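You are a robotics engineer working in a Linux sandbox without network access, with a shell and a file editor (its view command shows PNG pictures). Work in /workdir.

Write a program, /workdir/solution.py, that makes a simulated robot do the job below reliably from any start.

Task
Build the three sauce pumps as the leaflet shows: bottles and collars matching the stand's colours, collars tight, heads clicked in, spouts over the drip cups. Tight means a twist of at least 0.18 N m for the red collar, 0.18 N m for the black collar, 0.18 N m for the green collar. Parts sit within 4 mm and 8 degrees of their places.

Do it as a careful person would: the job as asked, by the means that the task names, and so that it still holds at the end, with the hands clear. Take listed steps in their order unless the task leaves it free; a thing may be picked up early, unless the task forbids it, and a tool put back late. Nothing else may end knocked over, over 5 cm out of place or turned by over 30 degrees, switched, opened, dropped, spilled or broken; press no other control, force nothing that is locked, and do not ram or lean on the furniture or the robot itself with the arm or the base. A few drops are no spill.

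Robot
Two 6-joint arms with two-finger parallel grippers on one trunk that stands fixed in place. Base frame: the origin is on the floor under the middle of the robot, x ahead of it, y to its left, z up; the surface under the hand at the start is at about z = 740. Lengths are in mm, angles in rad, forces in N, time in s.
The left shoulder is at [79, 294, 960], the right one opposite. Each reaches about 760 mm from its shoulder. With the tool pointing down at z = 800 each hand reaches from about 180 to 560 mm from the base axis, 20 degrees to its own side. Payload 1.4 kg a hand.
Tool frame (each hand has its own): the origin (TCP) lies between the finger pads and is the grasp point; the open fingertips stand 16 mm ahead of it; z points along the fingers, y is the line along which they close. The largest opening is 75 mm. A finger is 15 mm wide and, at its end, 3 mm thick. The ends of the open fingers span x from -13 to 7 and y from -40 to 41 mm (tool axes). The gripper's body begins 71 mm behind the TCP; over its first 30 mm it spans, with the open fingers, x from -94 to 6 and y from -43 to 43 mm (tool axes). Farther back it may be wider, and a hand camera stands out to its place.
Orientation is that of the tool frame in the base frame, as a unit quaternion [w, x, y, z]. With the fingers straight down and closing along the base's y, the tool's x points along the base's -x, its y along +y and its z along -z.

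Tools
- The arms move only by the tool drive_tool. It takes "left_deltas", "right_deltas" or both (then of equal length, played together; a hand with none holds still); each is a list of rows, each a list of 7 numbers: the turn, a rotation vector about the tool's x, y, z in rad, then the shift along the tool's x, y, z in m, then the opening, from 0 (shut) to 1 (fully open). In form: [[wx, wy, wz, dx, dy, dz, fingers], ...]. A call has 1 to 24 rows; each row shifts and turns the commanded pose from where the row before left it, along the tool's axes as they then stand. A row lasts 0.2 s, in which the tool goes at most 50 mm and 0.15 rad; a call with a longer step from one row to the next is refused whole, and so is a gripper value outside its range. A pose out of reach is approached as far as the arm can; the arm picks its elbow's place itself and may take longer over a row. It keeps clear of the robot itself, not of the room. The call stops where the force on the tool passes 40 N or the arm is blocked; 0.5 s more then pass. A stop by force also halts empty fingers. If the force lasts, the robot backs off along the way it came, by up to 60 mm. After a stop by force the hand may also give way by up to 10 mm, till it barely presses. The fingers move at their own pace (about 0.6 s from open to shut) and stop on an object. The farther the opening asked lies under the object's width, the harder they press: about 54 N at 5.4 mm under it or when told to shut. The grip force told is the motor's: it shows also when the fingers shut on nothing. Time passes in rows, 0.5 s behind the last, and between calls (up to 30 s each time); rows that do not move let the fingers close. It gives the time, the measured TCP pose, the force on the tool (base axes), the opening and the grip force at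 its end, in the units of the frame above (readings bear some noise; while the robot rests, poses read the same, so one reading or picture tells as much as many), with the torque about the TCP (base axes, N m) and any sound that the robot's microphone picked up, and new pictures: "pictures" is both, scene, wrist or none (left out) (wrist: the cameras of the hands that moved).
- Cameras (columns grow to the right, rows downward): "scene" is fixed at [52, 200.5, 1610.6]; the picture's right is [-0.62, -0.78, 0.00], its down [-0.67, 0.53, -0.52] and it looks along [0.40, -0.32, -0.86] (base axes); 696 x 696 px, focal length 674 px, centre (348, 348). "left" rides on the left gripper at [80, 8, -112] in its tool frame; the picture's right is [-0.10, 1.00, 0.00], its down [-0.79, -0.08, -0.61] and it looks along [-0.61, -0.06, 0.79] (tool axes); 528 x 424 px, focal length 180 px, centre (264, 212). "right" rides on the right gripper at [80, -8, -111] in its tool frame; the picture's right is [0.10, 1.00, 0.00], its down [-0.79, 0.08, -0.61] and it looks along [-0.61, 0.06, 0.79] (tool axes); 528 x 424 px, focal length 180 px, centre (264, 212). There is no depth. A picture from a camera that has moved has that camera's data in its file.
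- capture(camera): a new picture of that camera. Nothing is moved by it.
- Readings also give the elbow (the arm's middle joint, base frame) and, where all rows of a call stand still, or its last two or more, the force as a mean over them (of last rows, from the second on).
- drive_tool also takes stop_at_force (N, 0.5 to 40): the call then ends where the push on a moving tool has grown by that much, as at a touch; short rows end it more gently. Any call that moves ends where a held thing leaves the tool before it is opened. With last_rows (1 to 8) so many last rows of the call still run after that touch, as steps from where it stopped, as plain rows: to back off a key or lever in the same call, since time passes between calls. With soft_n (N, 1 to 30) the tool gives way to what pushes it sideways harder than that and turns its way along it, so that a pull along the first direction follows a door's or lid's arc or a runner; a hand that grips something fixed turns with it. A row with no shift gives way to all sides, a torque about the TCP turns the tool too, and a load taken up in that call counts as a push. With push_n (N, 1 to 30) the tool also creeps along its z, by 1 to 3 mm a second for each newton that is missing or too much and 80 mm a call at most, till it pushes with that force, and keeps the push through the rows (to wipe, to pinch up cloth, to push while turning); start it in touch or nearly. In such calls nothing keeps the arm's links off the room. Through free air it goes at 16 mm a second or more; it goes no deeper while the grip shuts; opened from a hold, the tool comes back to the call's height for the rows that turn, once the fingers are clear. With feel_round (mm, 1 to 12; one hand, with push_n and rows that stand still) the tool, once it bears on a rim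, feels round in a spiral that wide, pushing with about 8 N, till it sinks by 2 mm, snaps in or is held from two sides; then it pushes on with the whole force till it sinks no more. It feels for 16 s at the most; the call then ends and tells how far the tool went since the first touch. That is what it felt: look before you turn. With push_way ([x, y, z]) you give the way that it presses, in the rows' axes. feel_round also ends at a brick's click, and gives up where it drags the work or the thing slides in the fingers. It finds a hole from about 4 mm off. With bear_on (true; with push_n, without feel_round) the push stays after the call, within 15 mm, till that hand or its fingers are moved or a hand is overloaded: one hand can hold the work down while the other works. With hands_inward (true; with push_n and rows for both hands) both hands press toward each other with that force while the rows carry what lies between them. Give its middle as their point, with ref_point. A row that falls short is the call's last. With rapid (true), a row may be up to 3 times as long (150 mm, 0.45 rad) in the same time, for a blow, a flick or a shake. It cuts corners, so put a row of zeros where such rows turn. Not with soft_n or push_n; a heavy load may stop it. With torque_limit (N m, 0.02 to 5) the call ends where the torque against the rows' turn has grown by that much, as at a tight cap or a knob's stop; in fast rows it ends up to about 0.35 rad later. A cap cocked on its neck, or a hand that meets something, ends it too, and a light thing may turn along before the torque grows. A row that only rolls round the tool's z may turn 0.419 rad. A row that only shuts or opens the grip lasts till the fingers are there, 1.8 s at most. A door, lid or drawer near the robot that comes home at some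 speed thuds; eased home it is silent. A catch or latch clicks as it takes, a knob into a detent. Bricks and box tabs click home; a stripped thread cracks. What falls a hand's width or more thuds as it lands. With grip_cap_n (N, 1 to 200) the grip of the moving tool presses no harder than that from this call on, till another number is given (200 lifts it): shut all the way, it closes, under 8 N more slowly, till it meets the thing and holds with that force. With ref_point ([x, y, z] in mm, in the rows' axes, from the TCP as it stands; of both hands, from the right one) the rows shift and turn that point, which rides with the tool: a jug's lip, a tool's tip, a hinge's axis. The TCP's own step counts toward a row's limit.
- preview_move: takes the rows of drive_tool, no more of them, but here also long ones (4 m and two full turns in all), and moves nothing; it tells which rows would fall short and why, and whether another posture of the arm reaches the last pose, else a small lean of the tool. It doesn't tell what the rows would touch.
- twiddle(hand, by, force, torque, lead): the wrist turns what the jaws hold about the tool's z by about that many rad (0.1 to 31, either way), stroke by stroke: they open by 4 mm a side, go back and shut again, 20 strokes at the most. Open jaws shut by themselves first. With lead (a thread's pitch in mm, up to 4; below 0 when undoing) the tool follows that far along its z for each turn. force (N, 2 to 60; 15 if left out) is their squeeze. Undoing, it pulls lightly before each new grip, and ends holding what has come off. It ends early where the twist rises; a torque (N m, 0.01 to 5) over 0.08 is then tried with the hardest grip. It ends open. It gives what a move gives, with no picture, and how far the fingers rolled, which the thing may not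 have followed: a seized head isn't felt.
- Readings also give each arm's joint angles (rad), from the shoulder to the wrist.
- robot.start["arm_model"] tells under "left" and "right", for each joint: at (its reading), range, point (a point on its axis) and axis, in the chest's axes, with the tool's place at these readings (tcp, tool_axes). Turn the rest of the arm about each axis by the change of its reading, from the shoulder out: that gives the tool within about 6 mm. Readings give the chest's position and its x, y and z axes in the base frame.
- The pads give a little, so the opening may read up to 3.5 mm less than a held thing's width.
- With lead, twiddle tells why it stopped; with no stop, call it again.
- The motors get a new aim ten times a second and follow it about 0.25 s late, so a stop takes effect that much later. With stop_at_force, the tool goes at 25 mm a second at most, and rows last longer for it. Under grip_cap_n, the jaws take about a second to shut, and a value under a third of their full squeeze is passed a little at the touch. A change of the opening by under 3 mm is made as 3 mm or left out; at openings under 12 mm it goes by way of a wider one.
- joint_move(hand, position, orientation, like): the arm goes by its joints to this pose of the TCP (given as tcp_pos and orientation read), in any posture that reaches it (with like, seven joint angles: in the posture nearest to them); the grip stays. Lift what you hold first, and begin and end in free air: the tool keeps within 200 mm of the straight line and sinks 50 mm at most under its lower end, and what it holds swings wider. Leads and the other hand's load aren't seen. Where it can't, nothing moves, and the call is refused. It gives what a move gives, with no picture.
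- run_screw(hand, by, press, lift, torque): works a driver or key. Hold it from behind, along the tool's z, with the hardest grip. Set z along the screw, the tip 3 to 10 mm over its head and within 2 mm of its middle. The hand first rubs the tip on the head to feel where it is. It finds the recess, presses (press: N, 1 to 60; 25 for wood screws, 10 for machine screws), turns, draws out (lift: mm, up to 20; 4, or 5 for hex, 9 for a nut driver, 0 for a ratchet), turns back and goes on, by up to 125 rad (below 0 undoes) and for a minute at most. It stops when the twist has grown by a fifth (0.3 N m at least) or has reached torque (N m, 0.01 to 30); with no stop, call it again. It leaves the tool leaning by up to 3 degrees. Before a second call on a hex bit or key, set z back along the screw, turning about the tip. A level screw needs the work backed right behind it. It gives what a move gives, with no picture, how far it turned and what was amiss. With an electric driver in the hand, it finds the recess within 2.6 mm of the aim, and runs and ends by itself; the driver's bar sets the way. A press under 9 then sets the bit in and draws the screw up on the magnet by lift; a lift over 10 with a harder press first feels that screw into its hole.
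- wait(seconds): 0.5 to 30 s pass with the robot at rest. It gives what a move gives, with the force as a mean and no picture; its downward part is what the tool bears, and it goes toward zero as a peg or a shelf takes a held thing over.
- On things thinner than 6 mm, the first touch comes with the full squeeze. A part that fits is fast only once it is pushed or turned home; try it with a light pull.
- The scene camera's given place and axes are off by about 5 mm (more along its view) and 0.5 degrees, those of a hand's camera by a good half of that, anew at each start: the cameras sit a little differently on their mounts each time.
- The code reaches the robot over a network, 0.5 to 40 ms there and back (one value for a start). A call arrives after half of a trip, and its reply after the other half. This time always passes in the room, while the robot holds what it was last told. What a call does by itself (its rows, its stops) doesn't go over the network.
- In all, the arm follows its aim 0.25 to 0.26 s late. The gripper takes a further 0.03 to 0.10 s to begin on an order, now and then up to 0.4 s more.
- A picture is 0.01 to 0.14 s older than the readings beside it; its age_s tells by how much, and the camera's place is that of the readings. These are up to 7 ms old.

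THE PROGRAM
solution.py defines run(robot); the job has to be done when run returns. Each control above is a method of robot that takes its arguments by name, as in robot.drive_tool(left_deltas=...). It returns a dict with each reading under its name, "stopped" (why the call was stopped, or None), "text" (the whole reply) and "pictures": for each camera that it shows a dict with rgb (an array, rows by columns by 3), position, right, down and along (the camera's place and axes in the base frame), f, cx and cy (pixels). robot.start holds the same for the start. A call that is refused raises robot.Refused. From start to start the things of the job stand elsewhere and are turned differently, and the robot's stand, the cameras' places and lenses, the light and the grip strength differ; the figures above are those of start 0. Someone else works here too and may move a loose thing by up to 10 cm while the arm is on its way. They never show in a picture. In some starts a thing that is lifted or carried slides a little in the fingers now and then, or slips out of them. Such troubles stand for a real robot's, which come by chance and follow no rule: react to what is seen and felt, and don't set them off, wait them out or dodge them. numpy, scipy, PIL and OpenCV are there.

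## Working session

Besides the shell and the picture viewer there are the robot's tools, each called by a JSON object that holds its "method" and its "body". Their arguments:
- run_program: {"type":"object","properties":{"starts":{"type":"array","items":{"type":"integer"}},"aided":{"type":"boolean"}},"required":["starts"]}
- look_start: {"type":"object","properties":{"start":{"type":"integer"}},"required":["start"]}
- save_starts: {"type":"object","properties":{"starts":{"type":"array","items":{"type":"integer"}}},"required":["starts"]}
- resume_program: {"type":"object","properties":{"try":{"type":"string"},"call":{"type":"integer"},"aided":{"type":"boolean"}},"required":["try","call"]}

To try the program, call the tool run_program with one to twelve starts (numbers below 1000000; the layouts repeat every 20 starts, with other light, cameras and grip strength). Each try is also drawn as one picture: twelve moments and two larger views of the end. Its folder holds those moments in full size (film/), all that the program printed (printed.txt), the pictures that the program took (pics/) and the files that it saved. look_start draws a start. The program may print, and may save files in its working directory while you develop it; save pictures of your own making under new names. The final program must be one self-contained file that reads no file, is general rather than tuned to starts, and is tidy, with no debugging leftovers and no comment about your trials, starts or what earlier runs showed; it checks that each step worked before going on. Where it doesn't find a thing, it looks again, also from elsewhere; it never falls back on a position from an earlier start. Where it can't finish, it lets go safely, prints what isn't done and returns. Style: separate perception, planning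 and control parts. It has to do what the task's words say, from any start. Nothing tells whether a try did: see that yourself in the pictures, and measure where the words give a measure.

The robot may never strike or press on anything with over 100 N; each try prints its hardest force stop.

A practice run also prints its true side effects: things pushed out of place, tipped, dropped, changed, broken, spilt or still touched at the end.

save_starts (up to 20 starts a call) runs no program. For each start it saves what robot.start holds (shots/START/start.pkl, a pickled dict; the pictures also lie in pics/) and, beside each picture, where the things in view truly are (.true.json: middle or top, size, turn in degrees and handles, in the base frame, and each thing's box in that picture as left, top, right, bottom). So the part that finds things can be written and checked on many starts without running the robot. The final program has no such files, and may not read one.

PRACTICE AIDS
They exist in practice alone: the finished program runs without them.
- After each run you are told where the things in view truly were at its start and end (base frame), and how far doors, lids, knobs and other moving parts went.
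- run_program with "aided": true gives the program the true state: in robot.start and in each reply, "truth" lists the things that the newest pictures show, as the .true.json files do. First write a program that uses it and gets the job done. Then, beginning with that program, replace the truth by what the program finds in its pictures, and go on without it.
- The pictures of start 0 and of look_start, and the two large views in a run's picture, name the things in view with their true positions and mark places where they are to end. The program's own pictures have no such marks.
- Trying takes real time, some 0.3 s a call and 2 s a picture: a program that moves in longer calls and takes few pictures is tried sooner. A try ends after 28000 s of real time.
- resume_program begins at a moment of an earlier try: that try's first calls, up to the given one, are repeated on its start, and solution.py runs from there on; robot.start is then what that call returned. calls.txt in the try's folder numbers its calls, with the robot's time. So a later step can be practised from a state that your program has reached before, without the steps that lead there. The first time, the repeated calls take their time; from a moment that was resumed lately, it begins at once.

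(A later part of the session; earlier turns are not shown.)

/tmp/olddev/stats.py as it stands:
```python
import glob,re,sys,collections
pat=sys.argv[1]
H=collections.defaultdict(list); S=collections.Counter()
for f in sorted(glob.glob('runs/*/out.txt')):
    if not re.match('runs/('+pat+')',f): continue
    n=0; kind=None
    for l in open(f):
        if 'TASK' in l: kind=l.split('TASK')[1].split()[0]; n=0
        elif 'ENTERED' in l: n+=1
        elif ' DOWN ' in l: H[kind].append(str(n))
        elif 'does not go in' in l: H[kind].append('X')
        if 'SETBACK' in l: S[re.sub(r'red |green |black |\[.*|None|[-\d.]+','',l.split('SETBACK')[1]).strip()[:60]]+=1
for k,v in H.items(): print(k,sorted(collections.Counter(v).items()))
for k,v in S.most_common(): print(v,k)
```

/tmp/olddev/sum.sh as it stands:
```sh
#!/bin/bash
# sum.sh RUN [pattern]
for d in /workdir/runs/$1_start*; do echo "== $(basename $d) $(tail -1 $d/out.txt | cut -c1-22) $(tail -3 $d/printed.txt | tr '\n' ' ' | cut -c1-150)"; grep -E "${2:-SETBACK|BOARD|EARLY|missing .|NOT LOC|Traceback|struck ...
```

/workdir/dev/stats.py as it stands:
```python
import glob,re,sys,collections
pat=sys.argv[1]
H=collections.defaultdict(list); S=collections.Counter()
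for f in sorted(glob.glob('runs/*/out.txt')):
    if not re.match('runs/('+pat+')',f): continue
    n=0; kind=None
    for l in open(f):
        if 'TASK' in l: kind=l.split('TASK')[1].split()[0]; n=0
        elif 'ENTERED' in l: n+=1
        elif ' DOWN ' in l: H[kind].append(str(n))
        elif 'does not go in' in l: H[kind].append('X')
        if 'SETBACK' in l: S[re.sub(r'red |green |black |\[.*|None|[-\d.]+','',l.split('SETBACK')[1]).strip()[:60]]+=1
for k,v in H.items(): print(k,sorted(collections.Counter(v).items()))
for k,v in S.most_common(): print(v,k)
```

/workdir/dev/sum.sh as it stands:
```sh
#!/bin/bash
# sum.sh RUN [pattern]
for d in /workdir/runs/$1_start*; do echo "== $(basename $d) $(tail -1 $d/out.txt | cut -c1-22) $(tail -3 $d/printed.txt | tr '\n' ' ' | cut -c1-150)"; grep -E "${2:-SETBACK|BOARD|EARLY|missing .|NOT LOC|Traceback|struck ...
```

{"method": "run_program", "body": {"starts": [80,88,82,83,84,86,90,93,94,95,97,92], "aided": true}}

```text
start 80: the program ran to its end; ended at 1350 s after 1128 calls; force stops 0; side effects: none; picture: runs/045_start80/film.png
truly, at the start (base frame, mm): red bottle middle [504.0, 114.0, 802.0], turned 72.0 degrees; pump tube middle [582.0, -368.0, 765.0], turned 12.0 degrees; spring middle [673.0, -444.0, 758.0], turned 175.0 degrees; drip cup middle [319.0, -198.0, 756.0], turned 167.0 degrees; black bottle middle [608.0, 36.0, 802.0], turned 72.0 degrees; pump tube middle [410.0, -357.0, 762.0], turned -51.0 degrees; spring middle [672.0, -324.0, 747.0], turned -90.0 degrees; drip cup middle [469.0, 10.0, 760.0], turned 177.0 degrees; green bottle middle [610.0, 115.0, 802.0], turned -90.0 degrees; pump tube middle [615.0, -500.0, 816.0], turned -90.0 degrees; spring middle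 [471.0, -542.0, 768.0], turned -133.0 degrees; drip cup middle [365.0, 26.0, 760.0], turned -90.0 degrees; red collar middle [359.0, 131.0, 758.0], turned -92.0 degrees; pump head middle [377.0, -428.0, 760.0], turned -178.0 degrees; black collar middle [301.0, -17.0, 748.0], turned 26.0 degrees; pump head middle [382.0, -271.0, 760.0], turned 85.0 degrees
truly, at the end (base frame, mm): red bottle middle [550.0, -112.0, 810.0], turned -1.0 degrees; pump tube middle [550.0, -111.0, 828.0], turned -22.0 degrees; spring middle [549.0, -192.0, 882.0], turned -169.0 degrees; drip cup middle [483.0, -192.0, 768.0], turned 116.0 degrees; black bottle middle [549.0, -192.0, 810.0], turned 0.0 degrees; pump tube middle [549.0, -192.0, 828.0], turned 81.0 degrees; spring middle [550.0, -272.0, 882.0], turned -166.0 degrees; drip cup middle [483.0, -112.0, 768.0], turned 180.0 degrees; green bottle middle [549.0, -273.0, 810.0], turned 180.0 degrees; pump tube middle [550.0, -272.0, 828.0], turned 86.0 degrees; spring middle [551.0, -111.0, 882.0], turned 50.0 degrees; drip cup middle [482.0, -271.0, 768.0], turned 65.0 degrees; red collar middle [550.0, -112.0, 858.0], turned 63.0 degrees; pump head middle [521.0, -272.0, 897.0], turned -90.0 degrees; black collar middle [549.0, -192.0, 858.0], turned 99.0 degrees; pump head middle [520.0, -190.0, 897.0], turned -92.0 degrees
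/workdir/dev/dbg.py:33: RuntimeWarning: invalid value encountered in arccos
  t=h.tool; return f"{h.arm.name[0]}({t[0,3]:.0f},{t[1,3]:.0f},{t[2,3]:.0f} w{h.width:.0f} tilt{np.degrees(np.arccos(-t[2,2])):.0f})"
All three pumps are built.

start 88: the program ran to its end; ended at 1894 s after 1363 calls; force stops 0; side effects: none; picture: runs/045_start88/film.png
truly, at the start (base frame, mm): red bottle middle [498.0, 57.0, 802.0], turned -103.0 degrees; pump tube middle [654.0, -407.0, 755.0], turned 27.0 degrees; spring middle [668.0, -314.0, 753.0], turned 139.0 degrees; drip cup middle [365.0, -180.0, 760.0], turned -90.0 degrees; black bottle middle [601.0, -18.0, 802.0], turned 72.0 degrees; pump tube middle [664.0, -247.0, 752.0], turned -25.0 degrees; spring middle [405.0, -364.0, 768.0], turned 25.0 degrees; drip cup middle [390.0, -91.0, 760.0], turned -19.0 degrees; green bottle middle [683.0, 77.0, 792.0], turned 1.0 degrees; pump tube middle [615.0, -550.0, 816.0], turned -90.0 degrees; spring middle [551.0, -649.0, 758.0], turned 138.0 degrees; drip cup middle [325.0, -10.0, 758.0], turned -87.0 degrees; red collar middle [349.0, 55.0, 758.0], turned -10.0 degrees; pump head middle [384.0, -413.0, 760.0], turned -23.0 degrees; black collar middle [464.0, -73.0, 758.0], turned 18.0 degrees; pump head middle [392.0, -274.0, 760.0], turned 84.0 degrees
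truly, at the end (base frame, mm): red bottle middle [548.0, -163.0, 810.0], turned -180.0 degrees; pump tube middle [547.0, -323.0, 828.0], turned 31.0 degrees; drip cup middle [481.0, -323.0, 768.0], turned -37.0 degrees; black bottle middle [547.0, -243.0, 810.0], turned -1.0 degrees; pump tube middle [547.0, -243.0, 828.0], turned -168.0 degrees; drip cup middle [482.0, -163.0, 768.0], turned -32.0 degrees; green bottle middle [547.0, -323.0, 810.0], turned 90.0 degrees; pump tube middle [548.0, -164.0, 828.0], turned 86.0 degrees; drip cup middle [481.0, -243.0, 768.0], turned 83.0 degrees; red collar middle [548.0, -163.0, 858.0], turned -51.0 degrees; pump head middle [519.0, -163.0, 897.0], turned -93.0 degrees; black collar middle [547.0, -243.0, 858.0], turned -74.0 degrees; pump head middle [518.0, -242.0, 897.0], turned -92.0 degrees; green collar middle [547.0, -323.0, 858.0], turned 157.0 degrees; pump head middle [518.0, -322.0, 897.0], turned -93.0 degrees; red t-shirt middle [492.0, 252.0, 784.0], its own corners (two of the hem, then the upper outer ends) [[501.0, 158.0, 743.0], [473.0, 263.0, 742.0], [621.0, 172.0, 752.0], [433.0, 183.0, 741.0]], the middle of its top edge [525.0, 363.0, 745.0], 12% lying open
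/workdir/dev/dbg.py:33: RuntimeWarning: invalid value encountered in arccos
  t=h.tool; return f"{h.arm.name[0]}({t[0,3]:.0f},{t[1,3]:.0f},{t[2,3]:.0f} w{h.width:.0f} tilt{np.degrees(np.arccos(-t[2,2])):.0f})"
All three pumps are built.

start 82: the program ran to its end; ended at 1222 s after 995 calls; force stops 0; side effects: none; picture: runs/045_start82/film.png
truly, at the start (base frame, mm): red bottle middle [466.0, 60.0, 802.0], turned 14.0 degrees; pump tube middle [524.0, -357.0, 761.0], turned 112.0 degrees; spring middle [481.0, -297.0, 768.0], turned -173.0 degrees; drip cup middle [275.0, -116.0, 758.0], turned -102.0 degrees; black bottle middle [579.0, -11.0, 802.0], turned 94.0 degrees; pump tube middle [312.0, -391.0, 762.0], turned 28.0 degrees; spring middle [565.0, -246.0, 768.0], turned -33.0 degrees; drip cup middle [295.0, -22.0, 760.0], turned -147.0 degrees; green bottle middle [547.0, 108.0, 802.0], turned 175.0 degrees; pump tube middle [565.0, -450.0, 816.0], turned -90.0 degrees; spring middle [368.0, -535.0, 758.0], turned 135.0 degrees; drip cup middle [263.0, 63.0, 755.0], turned 157.0 degrees; red collar middle [380.0, 40.0, 758.0], turned -90.0 degrees; pump head middle [400.0, -330.0, 760.0], turned -96.0 degrees; black collar middle [317.0, 164.0, 758.0], turned 12.0 degrees; pump head middle [316.0, -237.0, 760.0], turned 91.0 degrees
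truly, at the end (base frame, mm): red bottle middle [496.0, -61.0, 810.0], turned 0.0 degrees; pump tube middle [495.0, -221.0, 828.0], turned 65.0 degrees; spring middle [497.0, -140.0, 882.0], turned 56.0 degrees; drip cup middle [429.0, -140.0, 768.0], turned 26.0 degrees; black bottle middle [495.0, -140.0, 810.0], turned 89.0 degrees; pump tube middle [496.0, -60.0, 828.0], turned 87.0 degrees; spring middle [496.0, -221.0, 882.0], turned -68.0 degrees; green bottle middle [494.0, -221.0, 810.0], turned 90.0 degrees; pump tube middle [496.0, -140.0, 828.0], turned 171.0 degrees; drip cup middle [429.0, -220.0, 768.0], turned -106.0 degrees; red collar middle [496.0, -61.0, 858.0], turned -152.0 degrees; pump head middle [467.0, -140.0, 897.0], turned -90.0 degrees; black collar middle [495.0, -140.0, 858.0], turned 155.0 degrees; pump head middle [467.0, -60.0, 897.0], turned -91.0 degrees; green collar middle [494.0, -221.0, 858.0], turned 21.0 degrees; pump head middle [466.0, -220.0, 897.0], turned -92.0 degrees
All three pumps are built.

start 83: the program ran to its end; ended at 1619 s after 1286 calls; force stops 0; side effects: none; picture: runs/045_start83/film.png
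truly, at the start (base frame, mm): red bottle middle [625.0, 155.0, 802.0], turned 170.0 degrees; pump tube middle [446.0, -323.0, 762.0], turned -45.0 degrees; spring middle [460.0, -86.0, 768.0], turned 123.0 degrees; drip cup middle [358.0, -3.0, 750.0], turned 156.0 degrees; black bottle middle [742.0, 306.0, 792.0], turned 162.0 degrees; pump tube middle [726.0, -140.0, 751.0], turned -167.0 degrees; spring middle [718.0, -286.0, 758.0], turned 101.0 degrees; drip cup middle [397.0, 79.0, 760.0], turned -151.0 degrees; green bottle middle [476.0, 309.0, 802.0], turned -175.0 degrees; pump tube middle [700.0, -349.0, 758.0], turned -147.0 degrees; spring middle [415.0, -408.0, 758.0], turned -30.0 degrees; drip cup middle [539.0, 123.0, 760.0], turned -171.0 degrees; red collar middle [366.0, 175.0, 754.0], turned 61.0 degrees; pump head middle [397.0, -146.0, 757.0], turned -124.0 degrees; black collar middle [581.0, 237.0, 758.0], turned 144.0 degrees; pump head middle [467.0, -241.0, 760.0], turned -121.0 degrees
truly, at the end (base frame, mm): red bottle middle [600.0, 38.0, 810.0], turned 180.0 degrees; pump tube middle [601.0, 38.0, 828.0], turned 94.0 degrees; drip cup middle [534.0, -42.0, 768.0], turned 75.0 degrees; black bottle middle [600.0, -41.0, 810.0], turned 90.0 degrees; pump tube middle [600.0, -41.0, 828.0], turned -33.0 degrees; drip cup middle [534.0, -122.0, 768.0], turned -97.0 degrees; green bottle middle [600.0, -123.0, 810.0], turned 180.0 degrees; pump tube middle [600.0, -122.0, 828.0], turned 121.0 degrees; drip cup middle [534.0, 38.0, 768.0], turned -177.0 degrees; red collar middle [600.0, 38.0, 858.0], turned 109.0 degrees; pump head middle [571.0, 37.0, 897.0], turned -88.0 degrees; black collar middle [600.0, -41.0, 858.0],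 turned -74.0 degrees; pump head middle [571.0, -122.0, 897.0], turned -91.0 degrees; green collar middle [600.0, -123.0, 858.0], turned -141.0 degrees; pump head middle [570.0, -42.0, 897.0], turned -89.0 degrees; red t-shirt middle [543.0, 452.0, 784.0], its own corners (two of the hem, then the upper outer ends) [[551.0, 358.0, 743.0], [524.0, 462.0, 742.0], [671.0, 371.0, 752.0], [483.0, 383.0, 741.0]], the middle of its top edge [575.0, 562.0, 745.0], 12% lying open
/workdir/dev/dbg.py:33: RuntimeWarning: invalid value encountered in arccos
  t=h.tool; return f"{h.arm.name[0]}({t[0,3]:.0f},{t[1,3]:.0f},{t[2,3]:.0f} w{h.width:.0f} tilt{np.degrees(np.arccos(-t[2,2])):.0f})"
All three pumps are built.

start 84: the program ran to its end; ended at 1255 s after 976 calls; force stops 0; side effects: none; picture: runs/045_start84/film.png
truly, at the start (base frame, mm): red bottle middle [478.0, 79.0, 802.0], turned -90.0 degrees; pump tube middle [641.0, -292.0, 752.0], turned -157.0 degrees; spring middle [498.0, -299.0, 768.0], turned 34.0 degrees; drip cup middle [259.0, -123.0, 750.0], turned 154.0 degrees; black bottle middle [562.0, 43.0, 802.0], turned -28.0 degrees; pump tube middle [520.0, -380.0, 762.0], turned 41.0 degrees; spring middle [363.0, -294.0, 768.0], turned -147.0 degrees; drip cup middle [273.0, 40.0, 757.0], turned -103.0 degrees; green bottle middle [673.0, 142.0, 767.0], turned 5.0 degrees; pump tube middle [443.0, -442.0, 762.0], turned 175.0 degrees; spring middle [350.0, -471.0, 768.0], turned 52.0 degrees; drip cup middle [500.0, 193.0, 760.0], turned -150.0 degrees; red collar middle [349.0, 16.0, 758.0], turned -89.0 degrees; pump head middle [302.0, -247.0, 760.0], turned 110.0 degrees; black collar middle [412.0, 191.0, 758.0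], turned 174.0 degrees; pump head middle [332.0, -368.0, 760.0], turned -111.0 degrees
truly, at the end (base frame, mm): red bottle middle [496.0, -60.0, 810.0], turned 0.0 degrees; pump tube middle [495.0, -220.0, 828.0], turned -58.0 degrees; spring middle [496.0, -219.0, 882.0], turned -94.0 degrees; drip cup middle [429.0, -140.0, 768.0], turned -69.0 degrees; black bottle middle [495.0, -140.0, 810.0], turned -91.0 degrees; pump tube middle [495.0, -140.0, 828.0], turned 25.0 degrees; spring middle [496.0, -140.0, 882.0], turned 63.0 degrees; drip cup middle [429.0, -220.0, 768.0], turned 15.0 degrees; green bottle middle [496.0, -220.0, 810.0], turned 89.0 degrees; pump tube middle [496.0, -61.0, 828.0], turned 136.0 degrees; spring middle [495.0, -61.0, 882.0], turned 96.0 degrees; drip cup middle [429.0, -60.0, 768.0], turned 21.0 degrees; red collar middle [496.0, -60.0, 858.0], turned -162.0 degrees; pump head middle [466.0, -61.0, 897.0], turned -89.0 degrees; black collar middle [495.0, -140.0, 858.0], turned -125.0 degrees; pump head middle [466.0, -220.0, 897.0], turned -90.0 degrees
All three pumps are built.

start 86: the program ran to its end; ended at 1432 s after 1123 calls; force stops 0; side effects: none; picture: runs/045_start86/film.png
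truly, at the start (base frame, mm): red bottle middle [523.0, 59.0, 802.0], turned 139.0 degrees; pump tube middle [529.0, -278.0, 761.0], turned 55.0 degrees; spring middle [441.0, -303.0, 768.0], turned 111.0 degrees; drip cup middle [634.0, -85.0, 760.0], turned -45.0 degrees; black bottle middle [610.0, 60.0, 802.0], turned -90.0 degrees; pump tube middle [556.0, -391.0, 762.0], turned 103.0 degrees; spring middle [681.0, -418.0, 758.0], turned 24.0 degrees; drip cup middle [354.0, 24.0, 760.0], turned 11.0 degrees; green bottle middle [723.0, 155.0, 767.0], turned 179.0 degrees; pump tube middle [596.0, -517.0, 755.0], turned 56.0 degrees; spring middle [417.0, -494.0, 768.0], turned -130.0 degrees; drip cup middle [339.0, -119.0, 760.0], turned -48.0 degrees; red collar middle [573.0, 205.0, 758.0], turned 97.0 degrees; pump head middle [638.0, -245.0, 760.0], turned -82.0 degrees; black collar middle [320.0, 139.0, 755.0], turned -116.0 degrees; pump head middle [338.0, -197.0, 754.0], turned 106.0 degrees
truly, at the end (base frame, mm): red bottle middle [547.0, -63.0, 810.0], turned 90.0 degrees; pump tube middle [547.0, -223.0, 828.0], turned 11.0 degrees; spring middle [547.0, -144.0, 882.0], turned 132.0 degrees; drip cup middle [481.0, -63.0, 768.0], turned -79.0 degrees; black bottle middle [547.0, -144.0, 810.0], turned -90.0 degrees; pump tube middle [547.0, -144.0, 828.0], turned 108.0 degrees; drip cup middle [481.0, -144.0, 768.0], turned -173.0 degrees; green bottle middle [547.0, -224.0, 810.0], turned -2.0 degrees; pump tube middle [547.0, -63.0, 828.0], turned 89.0 degrees; spring middle [548.0, -63.0, 882.0], turned 123.0 degrees; drip cup middle [481.0, -223.0, 768.0], turned 18.0 degrees; red collar middle [547.0, -63.0, 858.0], turned -142.0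 degrees; pump head middle [518.0, -143.0, 897.0], turned -91.0 degrees; black collar middle [547.0, -144.0, 858.0], turned -9.0 degrees; pump head middle [518.0, -62.0, 897.0], turned -92.0 degrees; green collar middle [547.0, -224.0, 858.0], turned -5.0 degrees
All three pumps are built.

start 90: the program ran to its end; ended at 1237 s after 999 calls; force stops 0; side effects: none; picture: runs/045_start90/film.png
truly, at the start (base frame, mm): red bottle middle [465.0, 10.0, 802.0], turned -90.0 degrees; pump tube middle [422.0, -411.0, 761.0], turned -151.0 degrees; spring middle [446.0, -509.0, 768.0], turned 54.0 degrees; drip cup middle [265.0, -204.0, 755.0], turned 175.0 degrees; black bottle middle [566.0, -15.0, 802.0], turned -85.0 degrees; pump tube middle [609.0, -315.0, 758.0], turned 20.0 degrees; spring middle [364.0, -375.0, 768.0], turned -82.0 degrees; drip cup middle [582.0, -212.0, 760.0], turned 161.0 degrees; green bottle middle [638.0, 79.0, 792.0], turned -31.0 degrees; pump tube middle [600.0, -579.0, 758.0], turned -164.0 degrees; spring middle [506.0, -618.0, 758.0], turned 105.0 degrees; drip cup middle [272.0, -52.0, 757.0], turned -138.0 degrees; red collar middle [493.0, -55.0, 758.0], turned 180.0 degrees; pump head middle [313.0, -312.0, 760.0], turned -112.0 degrees; black collar middle [349.0, 106.0, 758.0], turned -90.0 degrees; pump head middle [339.0, -449.0, 760.0], turned -65.0 degrees
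truly, at the end (base frame, mm): red bottle middle [495.0, -160.0, 810.0], turned 1.0 degrees; pump tube middle [495.0, -160.0, 828.0], turned 29.0 degrees; drip cup middle [429.0, -240.0, 768.0], turned -115.0 degrees; black bottle middle [496.0, -241.0, 810.0], turned -90.0 degrees; pump tube middle [495.0, -240.0, 828.0], turned -53.0 degrees; spring middle [495.0, -160.0, 882.0], turned -151.0 degrees; drip cup middle [429.0, -160.0, 768.0], turned 154.0 degrees; green bottle middle [496.0, -320.0, 810.0], turned -90.0 degrees; pump tube middle [496.0, -319.0, 828.0], turned 133.0 degrees; drip cup middle [429.0, -320.0, 768.0], turned 80.0 degrees; red collar middle [495.0, -160.0, 858.0], turned -25.0 degrees; pump head middle [467.0, -319.0, 897.0], turned -90.0 degrees; black collar middle [496.0, -240.0, 858.0], turned 26.0 degrees; pump head middle [466.0, -240.0, 897.0], turned -90.0 degrees; green collar middle [496.0, -320.0, 858.0], turned 25.0 degrees; pump head middle [465.0, -158.0, 897.0], turned -93.0 degrees
All three pumps are built.

start 93: the program ran to its end; ended at 1389 s after 1143 calls; force stops 0; side effects: none; picture: runs/045_start93/film.png
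truly, at the start (base frame, mm): red bottle middle [607.0, -10.0, 802.0], turned -97.0 degrees; pump tube middle [640.0, -204.0, 758.0], turned -34.0 degrees; spring middle [408.0, -286.0, 768.0], turned 145.0 degrees; drip cup middle [318.0, -99.0, 756.0], turned 109.0 degrees; black bottle middle [667.0, 137.0, 799.0], turned -129.0 degrees; pump tube middle [577.0, -435.0, 762.0], turned -125.0 degrees; spring middle [563.0, -340.0, 768.0], turned 178.0 degrees; drip cup middle [393.0, -18.0, 760.0], turned -81.0 degrees; green bottle middle [564.0, 133.0, 802.0], turned -102.0 degrees; pump tube middle [630.0, -549.0, 760.0], turned 97.0 degrees; spring middle [496.0, -590.0, 758.0], turned -15.0 degrees; drip cup middle [323.0, 160.0, 758.0], turned 71.0 degrees; red collar middle [304.0, 36.0, 748.0], turned -75.0 degrees; pump head middle [375.0, -375.0, 760.0], turned 136.0 degrees; black collar middle [478.0, 68.0, 758.0], turned -128.0 degrees; pump head middle [337.0, -219.0, 754.0], turned -154.0 degrees
truly, at the end (base frame, mm): red bottle middle [546.0, -109.0, 810.0], turned -90.0 degrees; pump tube middle [547.0, -109.0, 828.0], turned 116.0 degrees; spring middle [547.0, -109.0, 882.0], turned -32.0 degrees; drip cup middle [480.0, -270.0, 768.0], turned -13.0 degrees; black bottle middle [546.0, -189.0, 810.0], turned 180.0 degrees; pump tube middle [546.0, -189.0, 828.0], turned 24.0 degrees; spring middle [546.0, -269.0, 882.0], turned -167.0 degrees; drip cup middle [479.0, -110.0, 768.0], turned -71.0 degrees; green bottle middle [546.0, -269.0, 810.0], turned 180.0 degrees; pump tube middle [546.0, -270.0, 828.0], turned 83.0 degrees; spring middle [547.0, -189.0, 882.0], turned 168.0 degrees; drip cup middle [480.0, -190.0, 768.0],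 turned 67.0 degrees; red collar middle [546.0, -109.0, 858.0], turned 14.0 degrees; pump head middle [517.0, -269.0, 897.0], turned -92.0 degrees; black collar middle [546.0, -189.0, 858.0], turned 1.0 degrees; pump head middle [517.0, -188.0, 897.0], turned -92.0 degrees
All three pumps are built.

start 94: the program ran to its end; ended at 1222 s after 1011 calls; force stops 0; side effects: none; picture: runs/045_start94/film.png
truly, at the start (base frame, mm): red bottle middle [520.0, 116.0, 802.0], turned 149.0 degrees; pump tube middle [399.0, -319.0, 762.0], turned -176.0 degrees; spring middle [620.0, -205.0, 768.0], turned 34.0 degrees; drip cup middle [520.0, -26.0, 760.0], turned 85.0 degrees; black bottle middle [623.0, -21.0, 802.0], turned 169.0 degrees; pump tube middle [440.0, -367.0, 762.0], turned 116.0 degrees; spring middle [661.0, -459.0, 758.0], turned 114.0 degrees; drip cup middle [341.0, 141.0, 760.0], turned 86.0 degrees; green bottle middle [642.0, 87.0, 802.0], turned -92.0 degrees; pump tube middle [615.0, -500.0, 816.0], turned -90.0 degrees; spring middle [479.0, -503.0, 768.0], turned 24.0 degrees; drip cup middle [362.0, -150.0, 760.0], turned -9.0 degrees; red collar middle [384.0, -53.0, 758.0], turned 116.0 degrees; pump head middle [322.0, -392.0, 755.0], turned 140.0 degrees; black collar middle [390.0, 69.0, 758.0], turned -10.0 degrees; pump head middle [440.0, -415.0, 760.0], turned 12.0 degrees
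truly, at the end (base frame, mm): red bottle middle [547.0, -113.0, 810.0], turned 89.0 degrees; pump tube middle [547.0, -114.0, 828.0], turned 22.0 degrees; spring middle [547.0, -194.0, 882.0], turned -72.0 degrees; drip cup middle [480.0, -114.0, 768.0], turned 74.0 degrees; black bottle middle [547.0, -193.0, 810.0], turned 179.0 degrees; pump tube middle [545.0, -274.0, 828.0], turned 153.0 degrees; spring middle [546.0, -274.0, 882.0], turned 173.0 degrees; drip cup middle [479.0, -273.0, 768.0], turned -110.0 degrees; green bottle middle [546.0, -275.0, 810.0], turned 180.0 degrees; pump tube middle [546.0, -194.0, 828.0], turned -107.0 degrees; spring middle [548.0, -114.0, 882.0], turned 93.0 degrees; drip cup middle [480.0, -194.0, 768.0], turned -102.0 degrees; red collar middle [547.0, -113.0, 858.0], turned -63.0 degrees; pump head middle [518.0, -113.0, 897.0], turned -93.0 degrees; black collar middle [547.0, -193.0, 858.0], turned 107.0 degrees; pump head middle [517.0, -193.0, 897.0], turned -92.0 degrees
All three pumps are built.

start 95: the program ran to its end; ended at 1313 s after 1095 calls; force stops 0; side effects: none; picture: runs/045_start95/film.png
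truly, at the start (base frame, mm): red bottle middle [548.0, 156.0, 802.0], turned 59.0 degrees; pump tube middle [346.0, -277.0, 762.0], turned 112.0 degrees; spring middle [385.0, -356.0, 768.0], turned 54.0 degrees; drip cup middle [257.0, -124.0, 750.0], turned -129.0 degrees; black bottle middle [424.0, 99.0, 802.0], turned 28.0 degrees; pump tube middle [565.0, -395.0, 816.0], turned -90.0 degrees; spring middle [611.0, -409.0, 758.0], turned -177.0 degrees; drip cup middle [341.0, 16.0, 760.0], turned -26.0 degrees; green bottle middle [638.0, 201.0, 792.0], turned 170.0 degrees; pump tube middle [565.0, -450.0, 816.0], turned -90.0 degrees; spring middle [362.0, -486.0, 768.0], turned 73.0 degrees; drip cup middle [259.0, 66.0, 750.0], turned 15.0 degrees; red collar middle [300.0, 141.0, 758.0], turned 37.0 degrees; pump head middle [322.0, -200.0, 760.0], turned 170.0 degrees; black collar middle [463.0, 201.0, 758.0], turned -60.0 degrees; pump head middle [485.0, -316.0, 760.0], turned -38.0 degrees
truly, at the end (base frame, mm): red bottle middle [496.0, -64.0, 810.0], turned 0.0 degrees; pump tube middle [497.0, -64.0, 828.0], turned 52.0 degrees; spring middle [496.0, -144.0, 882.0], turned -42.0 degrees; black bottle middle [496.0, -143.0, 810.0], turned 0.0 degrees; pump tube middle [496.0, -143.0, 828.0], turned -71.0 degrees; spring middle [497.0, -224.0, 882.0], turned -170.0 degrees; drip cup middle [430.0, -143.0, 768.0], turned 172.0 degrees; green bottle middle [496.0, -224.0, 810.0], turned 90.0 degrees; pump tube middle [496.0, -224.0, 828.0], turned -62.0 degrees; spring middle [498.0, -63.0, 882.0], turned -81.0 degrees; drip cup middle [430.0, -223.0, 768.0], turned 47.0 degrees; pump head middle [467.0, -223.0, 897.0], turned -92.0 degrees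; black collar middle [496.0, -143.0, 858.0], turned 40.0 degrees; pump head middle [468.0, -63.0, 897.0], turned -91.0 degrees; green collar middle [496.0, -224.0, 858.0], turned -23.0 degrees; pump head middle [467.0, -143.0, 897.0], turned -90.0 degrees
All three pumps are built.

start 97: the program ran to its end; ended at 1484 s after 979 calls; force stops 0; side effects: none; picture: runs/045_start97/film.png
truly, at the start (base frame, mm): red bottle middle [566.0, 72.0, 802.0], turned -176.0 degrees; pump tube middle [419.0, -365.0, 762.0], turned -91.0 degrees; spring middle [596.0, -402.0, 768.0], turned -120.0 degrees; drip cup middle [259.0, -77.0, 754.0], turned 32.0 degrees; black bottle middle [588.0, -58.0, 802.0], turned -100.0 degrees; pump tube middle [593.0, -163.0, 762.0], turned 145.0 degrees; spring middle [510.0, -333.0, 768.0], turned 83.0 degrees; drip cup middle [294.0, 40.0, 760.0], turned -78.0 degrees; green bottle middle [442.0, 197.0, 802.0], turned 110.0 degrees; pump tube middle [605.0, -484.0, 800.0], turned 32.0 degrees; spring middle [402.0, -531.0, 758.0], turned 85.0 degrees; drip cup middle [303.0, 117.0, 760.0], turned -141.0 degrees; red collar middle [380.0, 40.0, 758.0], turned -90.0 degrees; pump head middle [329.0, -169.0, 760.0], turned 162.0 degrees; black collar middle [380.0, 113.0, 758.0], turned -90.0 degrees; pump head middle [335.0, -289.0, 760.0], turned 140.0 degrees
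truly, at the end (base frame, mm): red bottle middle [496.0, -59.0, 810.0], turned -180.0 degrees; pump tube middle [495.0, -59.0, 828.0], turned 85.0 degrees; spring middle [596.0, -402.0, 768.0], turned -120.0 degrees; drip cup middle [430.0, -220.0, 768.0], turned 175.0 degrees; black bottle middle [496.0, -140.0, 810.0], turned -91.0 degrees; pump tube middle [496.0, -139.0, 828.0], turned 46.0 degrees; spring middle [496.0, -139.0, 882.0], turned -18.0 degrees; drip cup middle [429.0, -140.0, 768.0], turned 60.0 degrees; green bottle middle [496.0, -219.0, 810.0], turned 90.0 degrees; pump tube middle [605.0, -484.0, 800.0], turned 32.0 degrees; drip cup middle [429.0, -60.0, 768.0], turned 31.0 degrees; pump head middle [329.0, -169.0, 760.0], turned 162.0 degrees; black collar middle [496.0, -140.0, 858.0], turned 44.0 degrees; green collar middle [462.0, 62.0, 758.0], turned -74.0 degrees; pump head middle [466.0, -139.0, 897.0], turned -90.0 degrees; red t-shirt middle [442.0, 352.0, 784.0], its own corners (two of the hem, then the upper outer ends) [[451.0, 258.0, 743.0], [423.0, 363.0, 742.0], [571.0, 272.0, 752.0], [383.0, 283.0, 741.0]], the middle of its top edge [475.0, 463.0, 745.0], 12% lying open
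Not done: the tube of the green pump.
Not done: the collar of the green pump.
Not done: the spring of the green pump.
Not done: the head of the green pump.

start 92: the program ran to its end; ended at 1240 s after 1009 calls; force stops 0; side effects: none; picture: runs/045_start92/film.png
truly, at the start (base frame, mm): red bottle middle [517.0, 65.0, 802.0], turned 2.0 degrees; pump tube middle [384.0, -270.0, 762.0], turned 169.0 degrees; spring middle [412.0, -367.0, 768.0], turned 125.0 degrees; drip cup middle [635.0, 56.0, 760.0], turned -117.0 degrees; black bottle middle [635.0, -68.0, 802.0], turned -98.0 degrees; pump tube middle [634.0, -228.0, 760.0], turned -54.0 degrees; spring middle [455.0, -321.0, 768.0], turned -35.0 degrees; drip cup middle [365.0, -2.0, 760.0], turned -90.0 degrees; green bottle middle [626.0, 147.0, 802.0], turned 57.0 degrees; pump tube middle [615.0, -450.0, 816.0], turned -90.0 degrees; spring middle [554.0, -484.0, 768.0], turned -61.0 degrees; drip cup middle [317.0, 145.0, 756.0], turned -29.0 degrees; red collar middle [419.0, 85.0, 758.0], turned -157.0 degrees; pump head middle [568.0, -400.0, 760.0], turned -87.0 degrees; black collar middle [305.0, 7.0, 748.0], turned -104.0 degrees; pump head middle [345.0, -355.0, 755.0], turned -140.0 degrees
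truly, at the end (base frame, mm): red bottle middle [547.0, -60.0, 810.0], turned 0.0 degrees; pump tube middle [547.0, -139.0, 828.0], turned 50.0 degrees; spring middle [548.0, -60.0, 882.0], turned 173.0 degrees; drip cup middle [480.0, -60.0, 768.0], turned 176.0 degrees; black bottle middle [547.0, -139.0, 810.0], turned -90.0 degrees; pump tube middle [547.0, -60.0, 828.0], turned 1.0 degrees; spring middle [547.0, -138.0, 882.0], turned -18.0 degrees; drip cup middle [480.0, -140.0, 768.0], turned -85.0 degrees; green bottle middle [547.0, -220.0, 810.0], turned 0.0 degrees; pump tube middle [547.0, -220.0, 828.0], turned -113.0 degrees; spring middle [547.0, -219.0, 882.0], turned -147.0 degrees; drip cup middle [480.0, -220.0, 768.0], turned 118.0 degrees; red collar middle [547.0, -60.0, 858.0], turned 1.0 degrees; pump head middle [518.0, -59.0, 897.0], turned -91.0 degrees; black collar middle [547.0, -139.0, 858.0], turned -29.0 degrees; pump head middle [518.0, -219.0, 897.0], turned -91.0 degrees
All three pumps are built.
```

```bash
cd /workdir; python dev/stats.py 045; dev/sum.sh 045_start97 'SURVEY|FAINT|SETBACK|TASK|found|SEARCHED|PLAN' 170 | head -120
```

```text
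drip [('1', 38)]
bottle [('1', 35), ('3', 1), ('X', 1)]
tube [('1', 35)]
collar [('1', 27), ('2', 6), ('3', 2)]
spring [('1', 29), ('2', 4), ('3', 1), ('5', 1)]
head [('1', 30), ('2', 4), ('5', 1)]
9 the head is not clicked in with its spout over the cup
7 no tube is to be seen
5 no way for the spring
3 the spring is not where it was
3 out of reach
2 the tube is not where it was
2 no spring can be taken
2 the drip cup does not sit right
1 the way to the tube is blocked
1 the collar is not where it was
1 the drip cup is not where it was
1 the bottle does not go in
1 no way for the head
1 no head can be taken
1 the bottle is not where it was
1 the fingers have missed the head
1 the way to the head is blocked
== 045_start97_start*  tail: cannot open '/workdir/runs/045_start97_start*/out.txt' for reading: No such file or directory
tail: cannot open '/workdir/runs/045_start97_start*/printed.txt' for reading: No such file or directory
grep: /workdir/runs/045_start97_start*/out.txt: No such file or directory
grep: /workdir/runs/045_start97_start*/replies.txt: No such file or directory
```

```bash
cd /workdir && cat dev/sum.sh dev/log.sh; dev/log.sh 045_start97 0 2000 'SURVEY|FAINT|SETBACK|TASK|found|SEARCHED|PLAN' 170 | head -120
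```

```text
#!/bin/bash
# sum.sh RUN [pattern]
for d in /workdir/runs/$1_start*; do echo "== $(basename $d) $(tail -1 $d/out.txt | cut -c1-22) $(tail -3 $d/printed.txt | tr '\n' ' ' | cut -c1-150)"; grep -E "${2:-SETBACK|BOARD|EARLY|missing .|NOT LOC|Traceback|struck}" $d/out.txt | sed -E 's/^\[ *([0-9]+) +[0-9]+s cpu *[0-9]+\]/\1/; s/ +/ /g' | cut -c1-${3:-130}; grep -E "heard: .*(thud|crack)|stopped" $d/replies.txt | sed -E 's/(left|right) joints allow[^]]*\]//; s/push_way[^]]*\]//' | cut -c1-170; done
#!/bin/bash
# log.sh RUN_START first last [pattern]
sed -E 's/^\[ *([0-9]+) +[0-9]+s cpu *[0-9]+\]/\1/; s/ +/ /g; s/\[ /[/g; s/ \]/]/g' /workdir/runs/$1/out.txt | awk -v a=$2 -v b=$3 '$1>=a && $1<=b' | grep -E "${4:-.}" | cut -c1-${5:-170}
53 found green bottle [2.21 336.11 52.17] up 1.0 [20.11 6.16] | true-est [-0.21 0.89 -0.17] tilt 0 (est 0) yaw 110.0 age 0
53 found red bottle [126.03 211.88 52.05] up 1.0 [21.95 7.04] | true-est [-0.03 0.12 -0.05] tilt 0 (est 0) yaw -176.0 age 0
53 found black bottle [147.96 81.99 51.76] up 1.0 [20.74 7.1] | true-est [0.04 0.01 0.24] tilt 0 (est 0) yaw -100.0 age 0
53 found drip cup [-145.36 179.95 10.] up 1.0 [23.49 7.65] | true-est [-0.64 0.05 0.] tilt 0 (est 0) yaw -78.0 age 0
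53 found drip cup [-136.26 256.83 10.42] up 1.0 [23.54 7.66] | true-est [-0.74 0.17 -0.42] tilt 0 (est 0) yaw -141.0 age 0
53 found drip cup [-180.13 63.14 3.53] up 0.97 [22.56 7.7] | true-est [-0.87 -0.14 0.47] tilt 14 (est 13) yaw 32.0 age 0
53 found red collar [-59.68 179.78 8.29] up 1.0 [24.81 8.34] | true-est [-0.32 0.22 -0.29] tilt 0 (est 0) yaw -90.0 age 0
53 found black collar [-59.74 252.53 8.16] up 1.0 [19.67 6.28] | true-est [-0.26 0.47 -0.16] tilt 0 (est 0) yaw -90.0 age 0
53 found green collar [22.07 201.65 8.39] up 1.0 [24.13 8.61] 
53 found head [-104.71 -149.82 9.72] up -0.0 [23.86 8.06] | true-est [-0.29 0.82 0.28] tilt 90 (est 90) yaw 140.0 age 0
53 found tube [-21.79 -225.38 11.62] up 0.13 [22.97 7.91] | true-est [0.79 0.38 0.38] tilt 82 (est 83) yaw -91.0 age 0
53 found head [-110.46 -29.15 9.86] up -0.0 [21.85 7.54] | true-est [-0.54 0.15 0.14] tilt 90 (est 90) yaw 162.0 age 0
53 found head [31.39 -386.1 3.96] up 0.0 [18.38 6.96] | true-est [-136.39 237.1 6.04] tilt 90 (est 90) yaw 140.0 age 0
53 found tube [153.55 -23.03 11.6] up -0.12 [17.67 7.56] | true-est [-0.55 0.03 0.4] tilt 96 (est 97) yaw 145.0 age 0
53 found spring [-37.45 -391. 7.33] up -1.0 [23.89 7.26] | true-est [-0.55 0. 0.67] tilt 0 (est 180) yaw 85.0 age 0
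53 found spring [70.31 -192.73 18.07] up -1.0 [23.65 7.31] | true-est [-0.31 -0.27 -0.07] tilt 0 (est 180) yaw 83.0 age 0
53 found spring [156.33 -261.9 15.24] up 1.0 [20.04 7.26] | true-est [-0.33 -0.1 2.76] tilt 0 (est 5) yaw -120.0 age 0
53 SURVEY leaflet [193.35 0.01 -9.46] missing tube
53 FAINT
65 SURVEY missing tube
65 TASK drip cup green place
65 PLAN take drip cup [-180.13 63.14 3.53] 0.31 r(-182,63,15 w45 tilt17) r(-11,-80,30 w45 tilt30)
77 PLAN leave drip cup [-180.52 62.5 44.97] 0.4 r(-11,-80,30 w43 tilt30)
90 TASK drip cup black place
90 PLAN take drip cup [-145.36 179.95 10.] 0.16 r(-145,180,22 w45 tilt20) r(-11,0,30 w45 tilt20)
104 PLAN leave drip cup [-144.18 180.35 52.93] 0.1 r(-10,-1,29 w43 tilt20)
116 TASK drip cup red place
116 PLAN take drip cup [-136.26 256.83 10.42] 0.05 r(-137,257,23 w45 tilt10) r(-11,80,30 w45 tilt10)
130 PLAN leave drip cup [-138.45 255.97 52.31] 0.04 r(-8,78,29 w44 tilt10)
143 TASK bottle green place
143 PLAN take green bottle [2.21 336.11 52.17] 2.08 r(-1,335,69 w55 tilt50) r(52,-80,77 w55 tilt50)
155 PLAN leave green bottle [2.57 337.03 92.08] 1.04 r(53,-80,76 w55 tilt50)
171 TASK bottle black place
171 PLAN take black bottle [147.96 81.99 51.76] 1.59 r(145,83,69 w55 tilt40) r(55,-3,77 w55 tilt40)
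184 PLAN leave black bottle [150.24 81.5 94.03] 0.79 r(53,-0,76 w55 tilt39)
197 TASK bottle red place
197 PLAN take red bottle [126.03 211.88 52.05] 1.56 l(124,212,70 w55 tilt30) l(53,80,78 w55 tilt30)
210 PLAN leave red bottle [128.64 211.67 93.48] 1.01 l(52,80,77 w55 tilt30)
226 TASK tube red place
226 PLAN take tube [-21.79 -225.38 11.62] 1.92 r(-76,-224,24 w21 tilt26) r(52,83,134 w21 tilt60)
240 PLAN leave tube [-31.38 -228.95 54.1] 0.59 r(53,82,134 w21 tilt60)
259 TASK tube black place
259 PLAN take tube [153.55 -23.03 11.6] 9.96 r(144,-38,21 w8 tilt35) r(-123,-240,16 w8 tilt47) r(-99,-309,25 w21 tilt23) r(49,3,132 w21 tilt60)
273 PLAN leave tube [153.56 -23.48 54.12] 8.16 r(-123,-241,16 w8 tilt48) r(-99,-309,25 w21 tilt23) r(49,3,132 w21 tilt60)
286 PLAN take tube [-120.47 -260.85 10.84] 1.58 r(-104,-311,24 w21 tilt23) r(49,3,132 w21 tilt60)
299 PLAN leave tube [-119.4 -261.01 54.48] 1.37 r(50,3,130 w20 tilt61)
316 TASK tube green place
352 SEARCHED None missing tube
352 SETBACK no tube is to be seen None
352 TASK tube green place
386 SEARCHED None missing tube
386 SETBACK no tube is to be seen None
386 TASK tube green place
421 SEARCHED None missing tube
421 SETBACK no tube is to be seen None
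421 TASK tube green place
453 SEARCHED None missing tube
453 SETBACK no tube is to be seen None
453 TASK tube green place
489 SEARCHED None missing tube
489 SETBACK no tube is to be seen None
489 TASK tube green place
522 SEARCHED None missing tube
522 SETBACK no tube is to be seen None
522 TASK tube green place
556 SEARCHED None missing tube
556 SETBACK no tube is to be seen None
556 TASK collar black place
556 PLAN take black collar [-59.74 253.03 7.77] 0.96 r(-59,252,19 w41 tilt10) r(56,1,127 w41 tilt10)
569 PLAN leave black collar [-60.95 253.28 51.77] 0.05 r(56,2,125 w42 tilt10)
590 TASK collar black fasten
652 TASK collar red place
652 PLAN take red collar [-59.88 180.19 7.94] 1.06 r(-62,182,19 w41 tilt20) r(55,80,126 w41 tilt20)
665 PLAN leave red collar [-59.29 179.76 50.02] 0.12 r(55,81,126 w41 tilt21)
687 TASK collar red fasten
750 TASK spring red place
750 PLAN take spring [-37.34 -390.86 7.15] 1.97 r(-38,-392,28 w14 tilt20) r(55,79,161 w14 tilt20)
764 PLAN leave spring [-35.81 -391.31 51.1] 1.39 r(55,80,160 w14 tilt21)
795 TASK spring black place
795 PLAN take spring [70.24 -192.76 18.] 2.26 r(68,-196,38 w14 tilt30) r(52,4,159 w14 tilt30)
808 PLAN leave spring [70.32 -193.37 62.45] 2.02 r(52,4,158 w14 tilt31)
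829 TASK head red place
829 PLAN take head [-104.72 -150.14 9.58] 5.77 r(-75,-166,25 w28 tilt21) r(43,83,157 w28 tilt90)
842 PLAN leave head [-106.53 -149.7 53.1] 3.06 r(43,82,158 w28 tilt90)
863 TASK head red fasten
879 SETBACK the head is not clicked in with its spout over the cup None
880 TASK head red fasten
897 TASK head black place
897 PLAN take head [31.56 -386.1 4.01] 10.48 r(53,-406,11 w10 tilt1) r(-113,203,21 w10 tilt9) r(-123,178,24 w28 tilt36) r(55,-10,171 w28 tilt60)
911 PLAN leave head [32.09 -386.69 46.49] 9.3 r(-114,202,21 w10 tilt9) r(-123,178,24 w28 tilt36) r(55,-10,171 w28 tilt60)
923 PLAN take head [-88.12 193.09 9.63] 5.32 r(-123,177,23 w28 tilt36) r(55,-10,171 w28 tilt60)
936 PLAN leave head [-86.67 192.44 53.06] 0.83 r(55,-9,171 w28 tilt60)
956 TASK head black fasten
```

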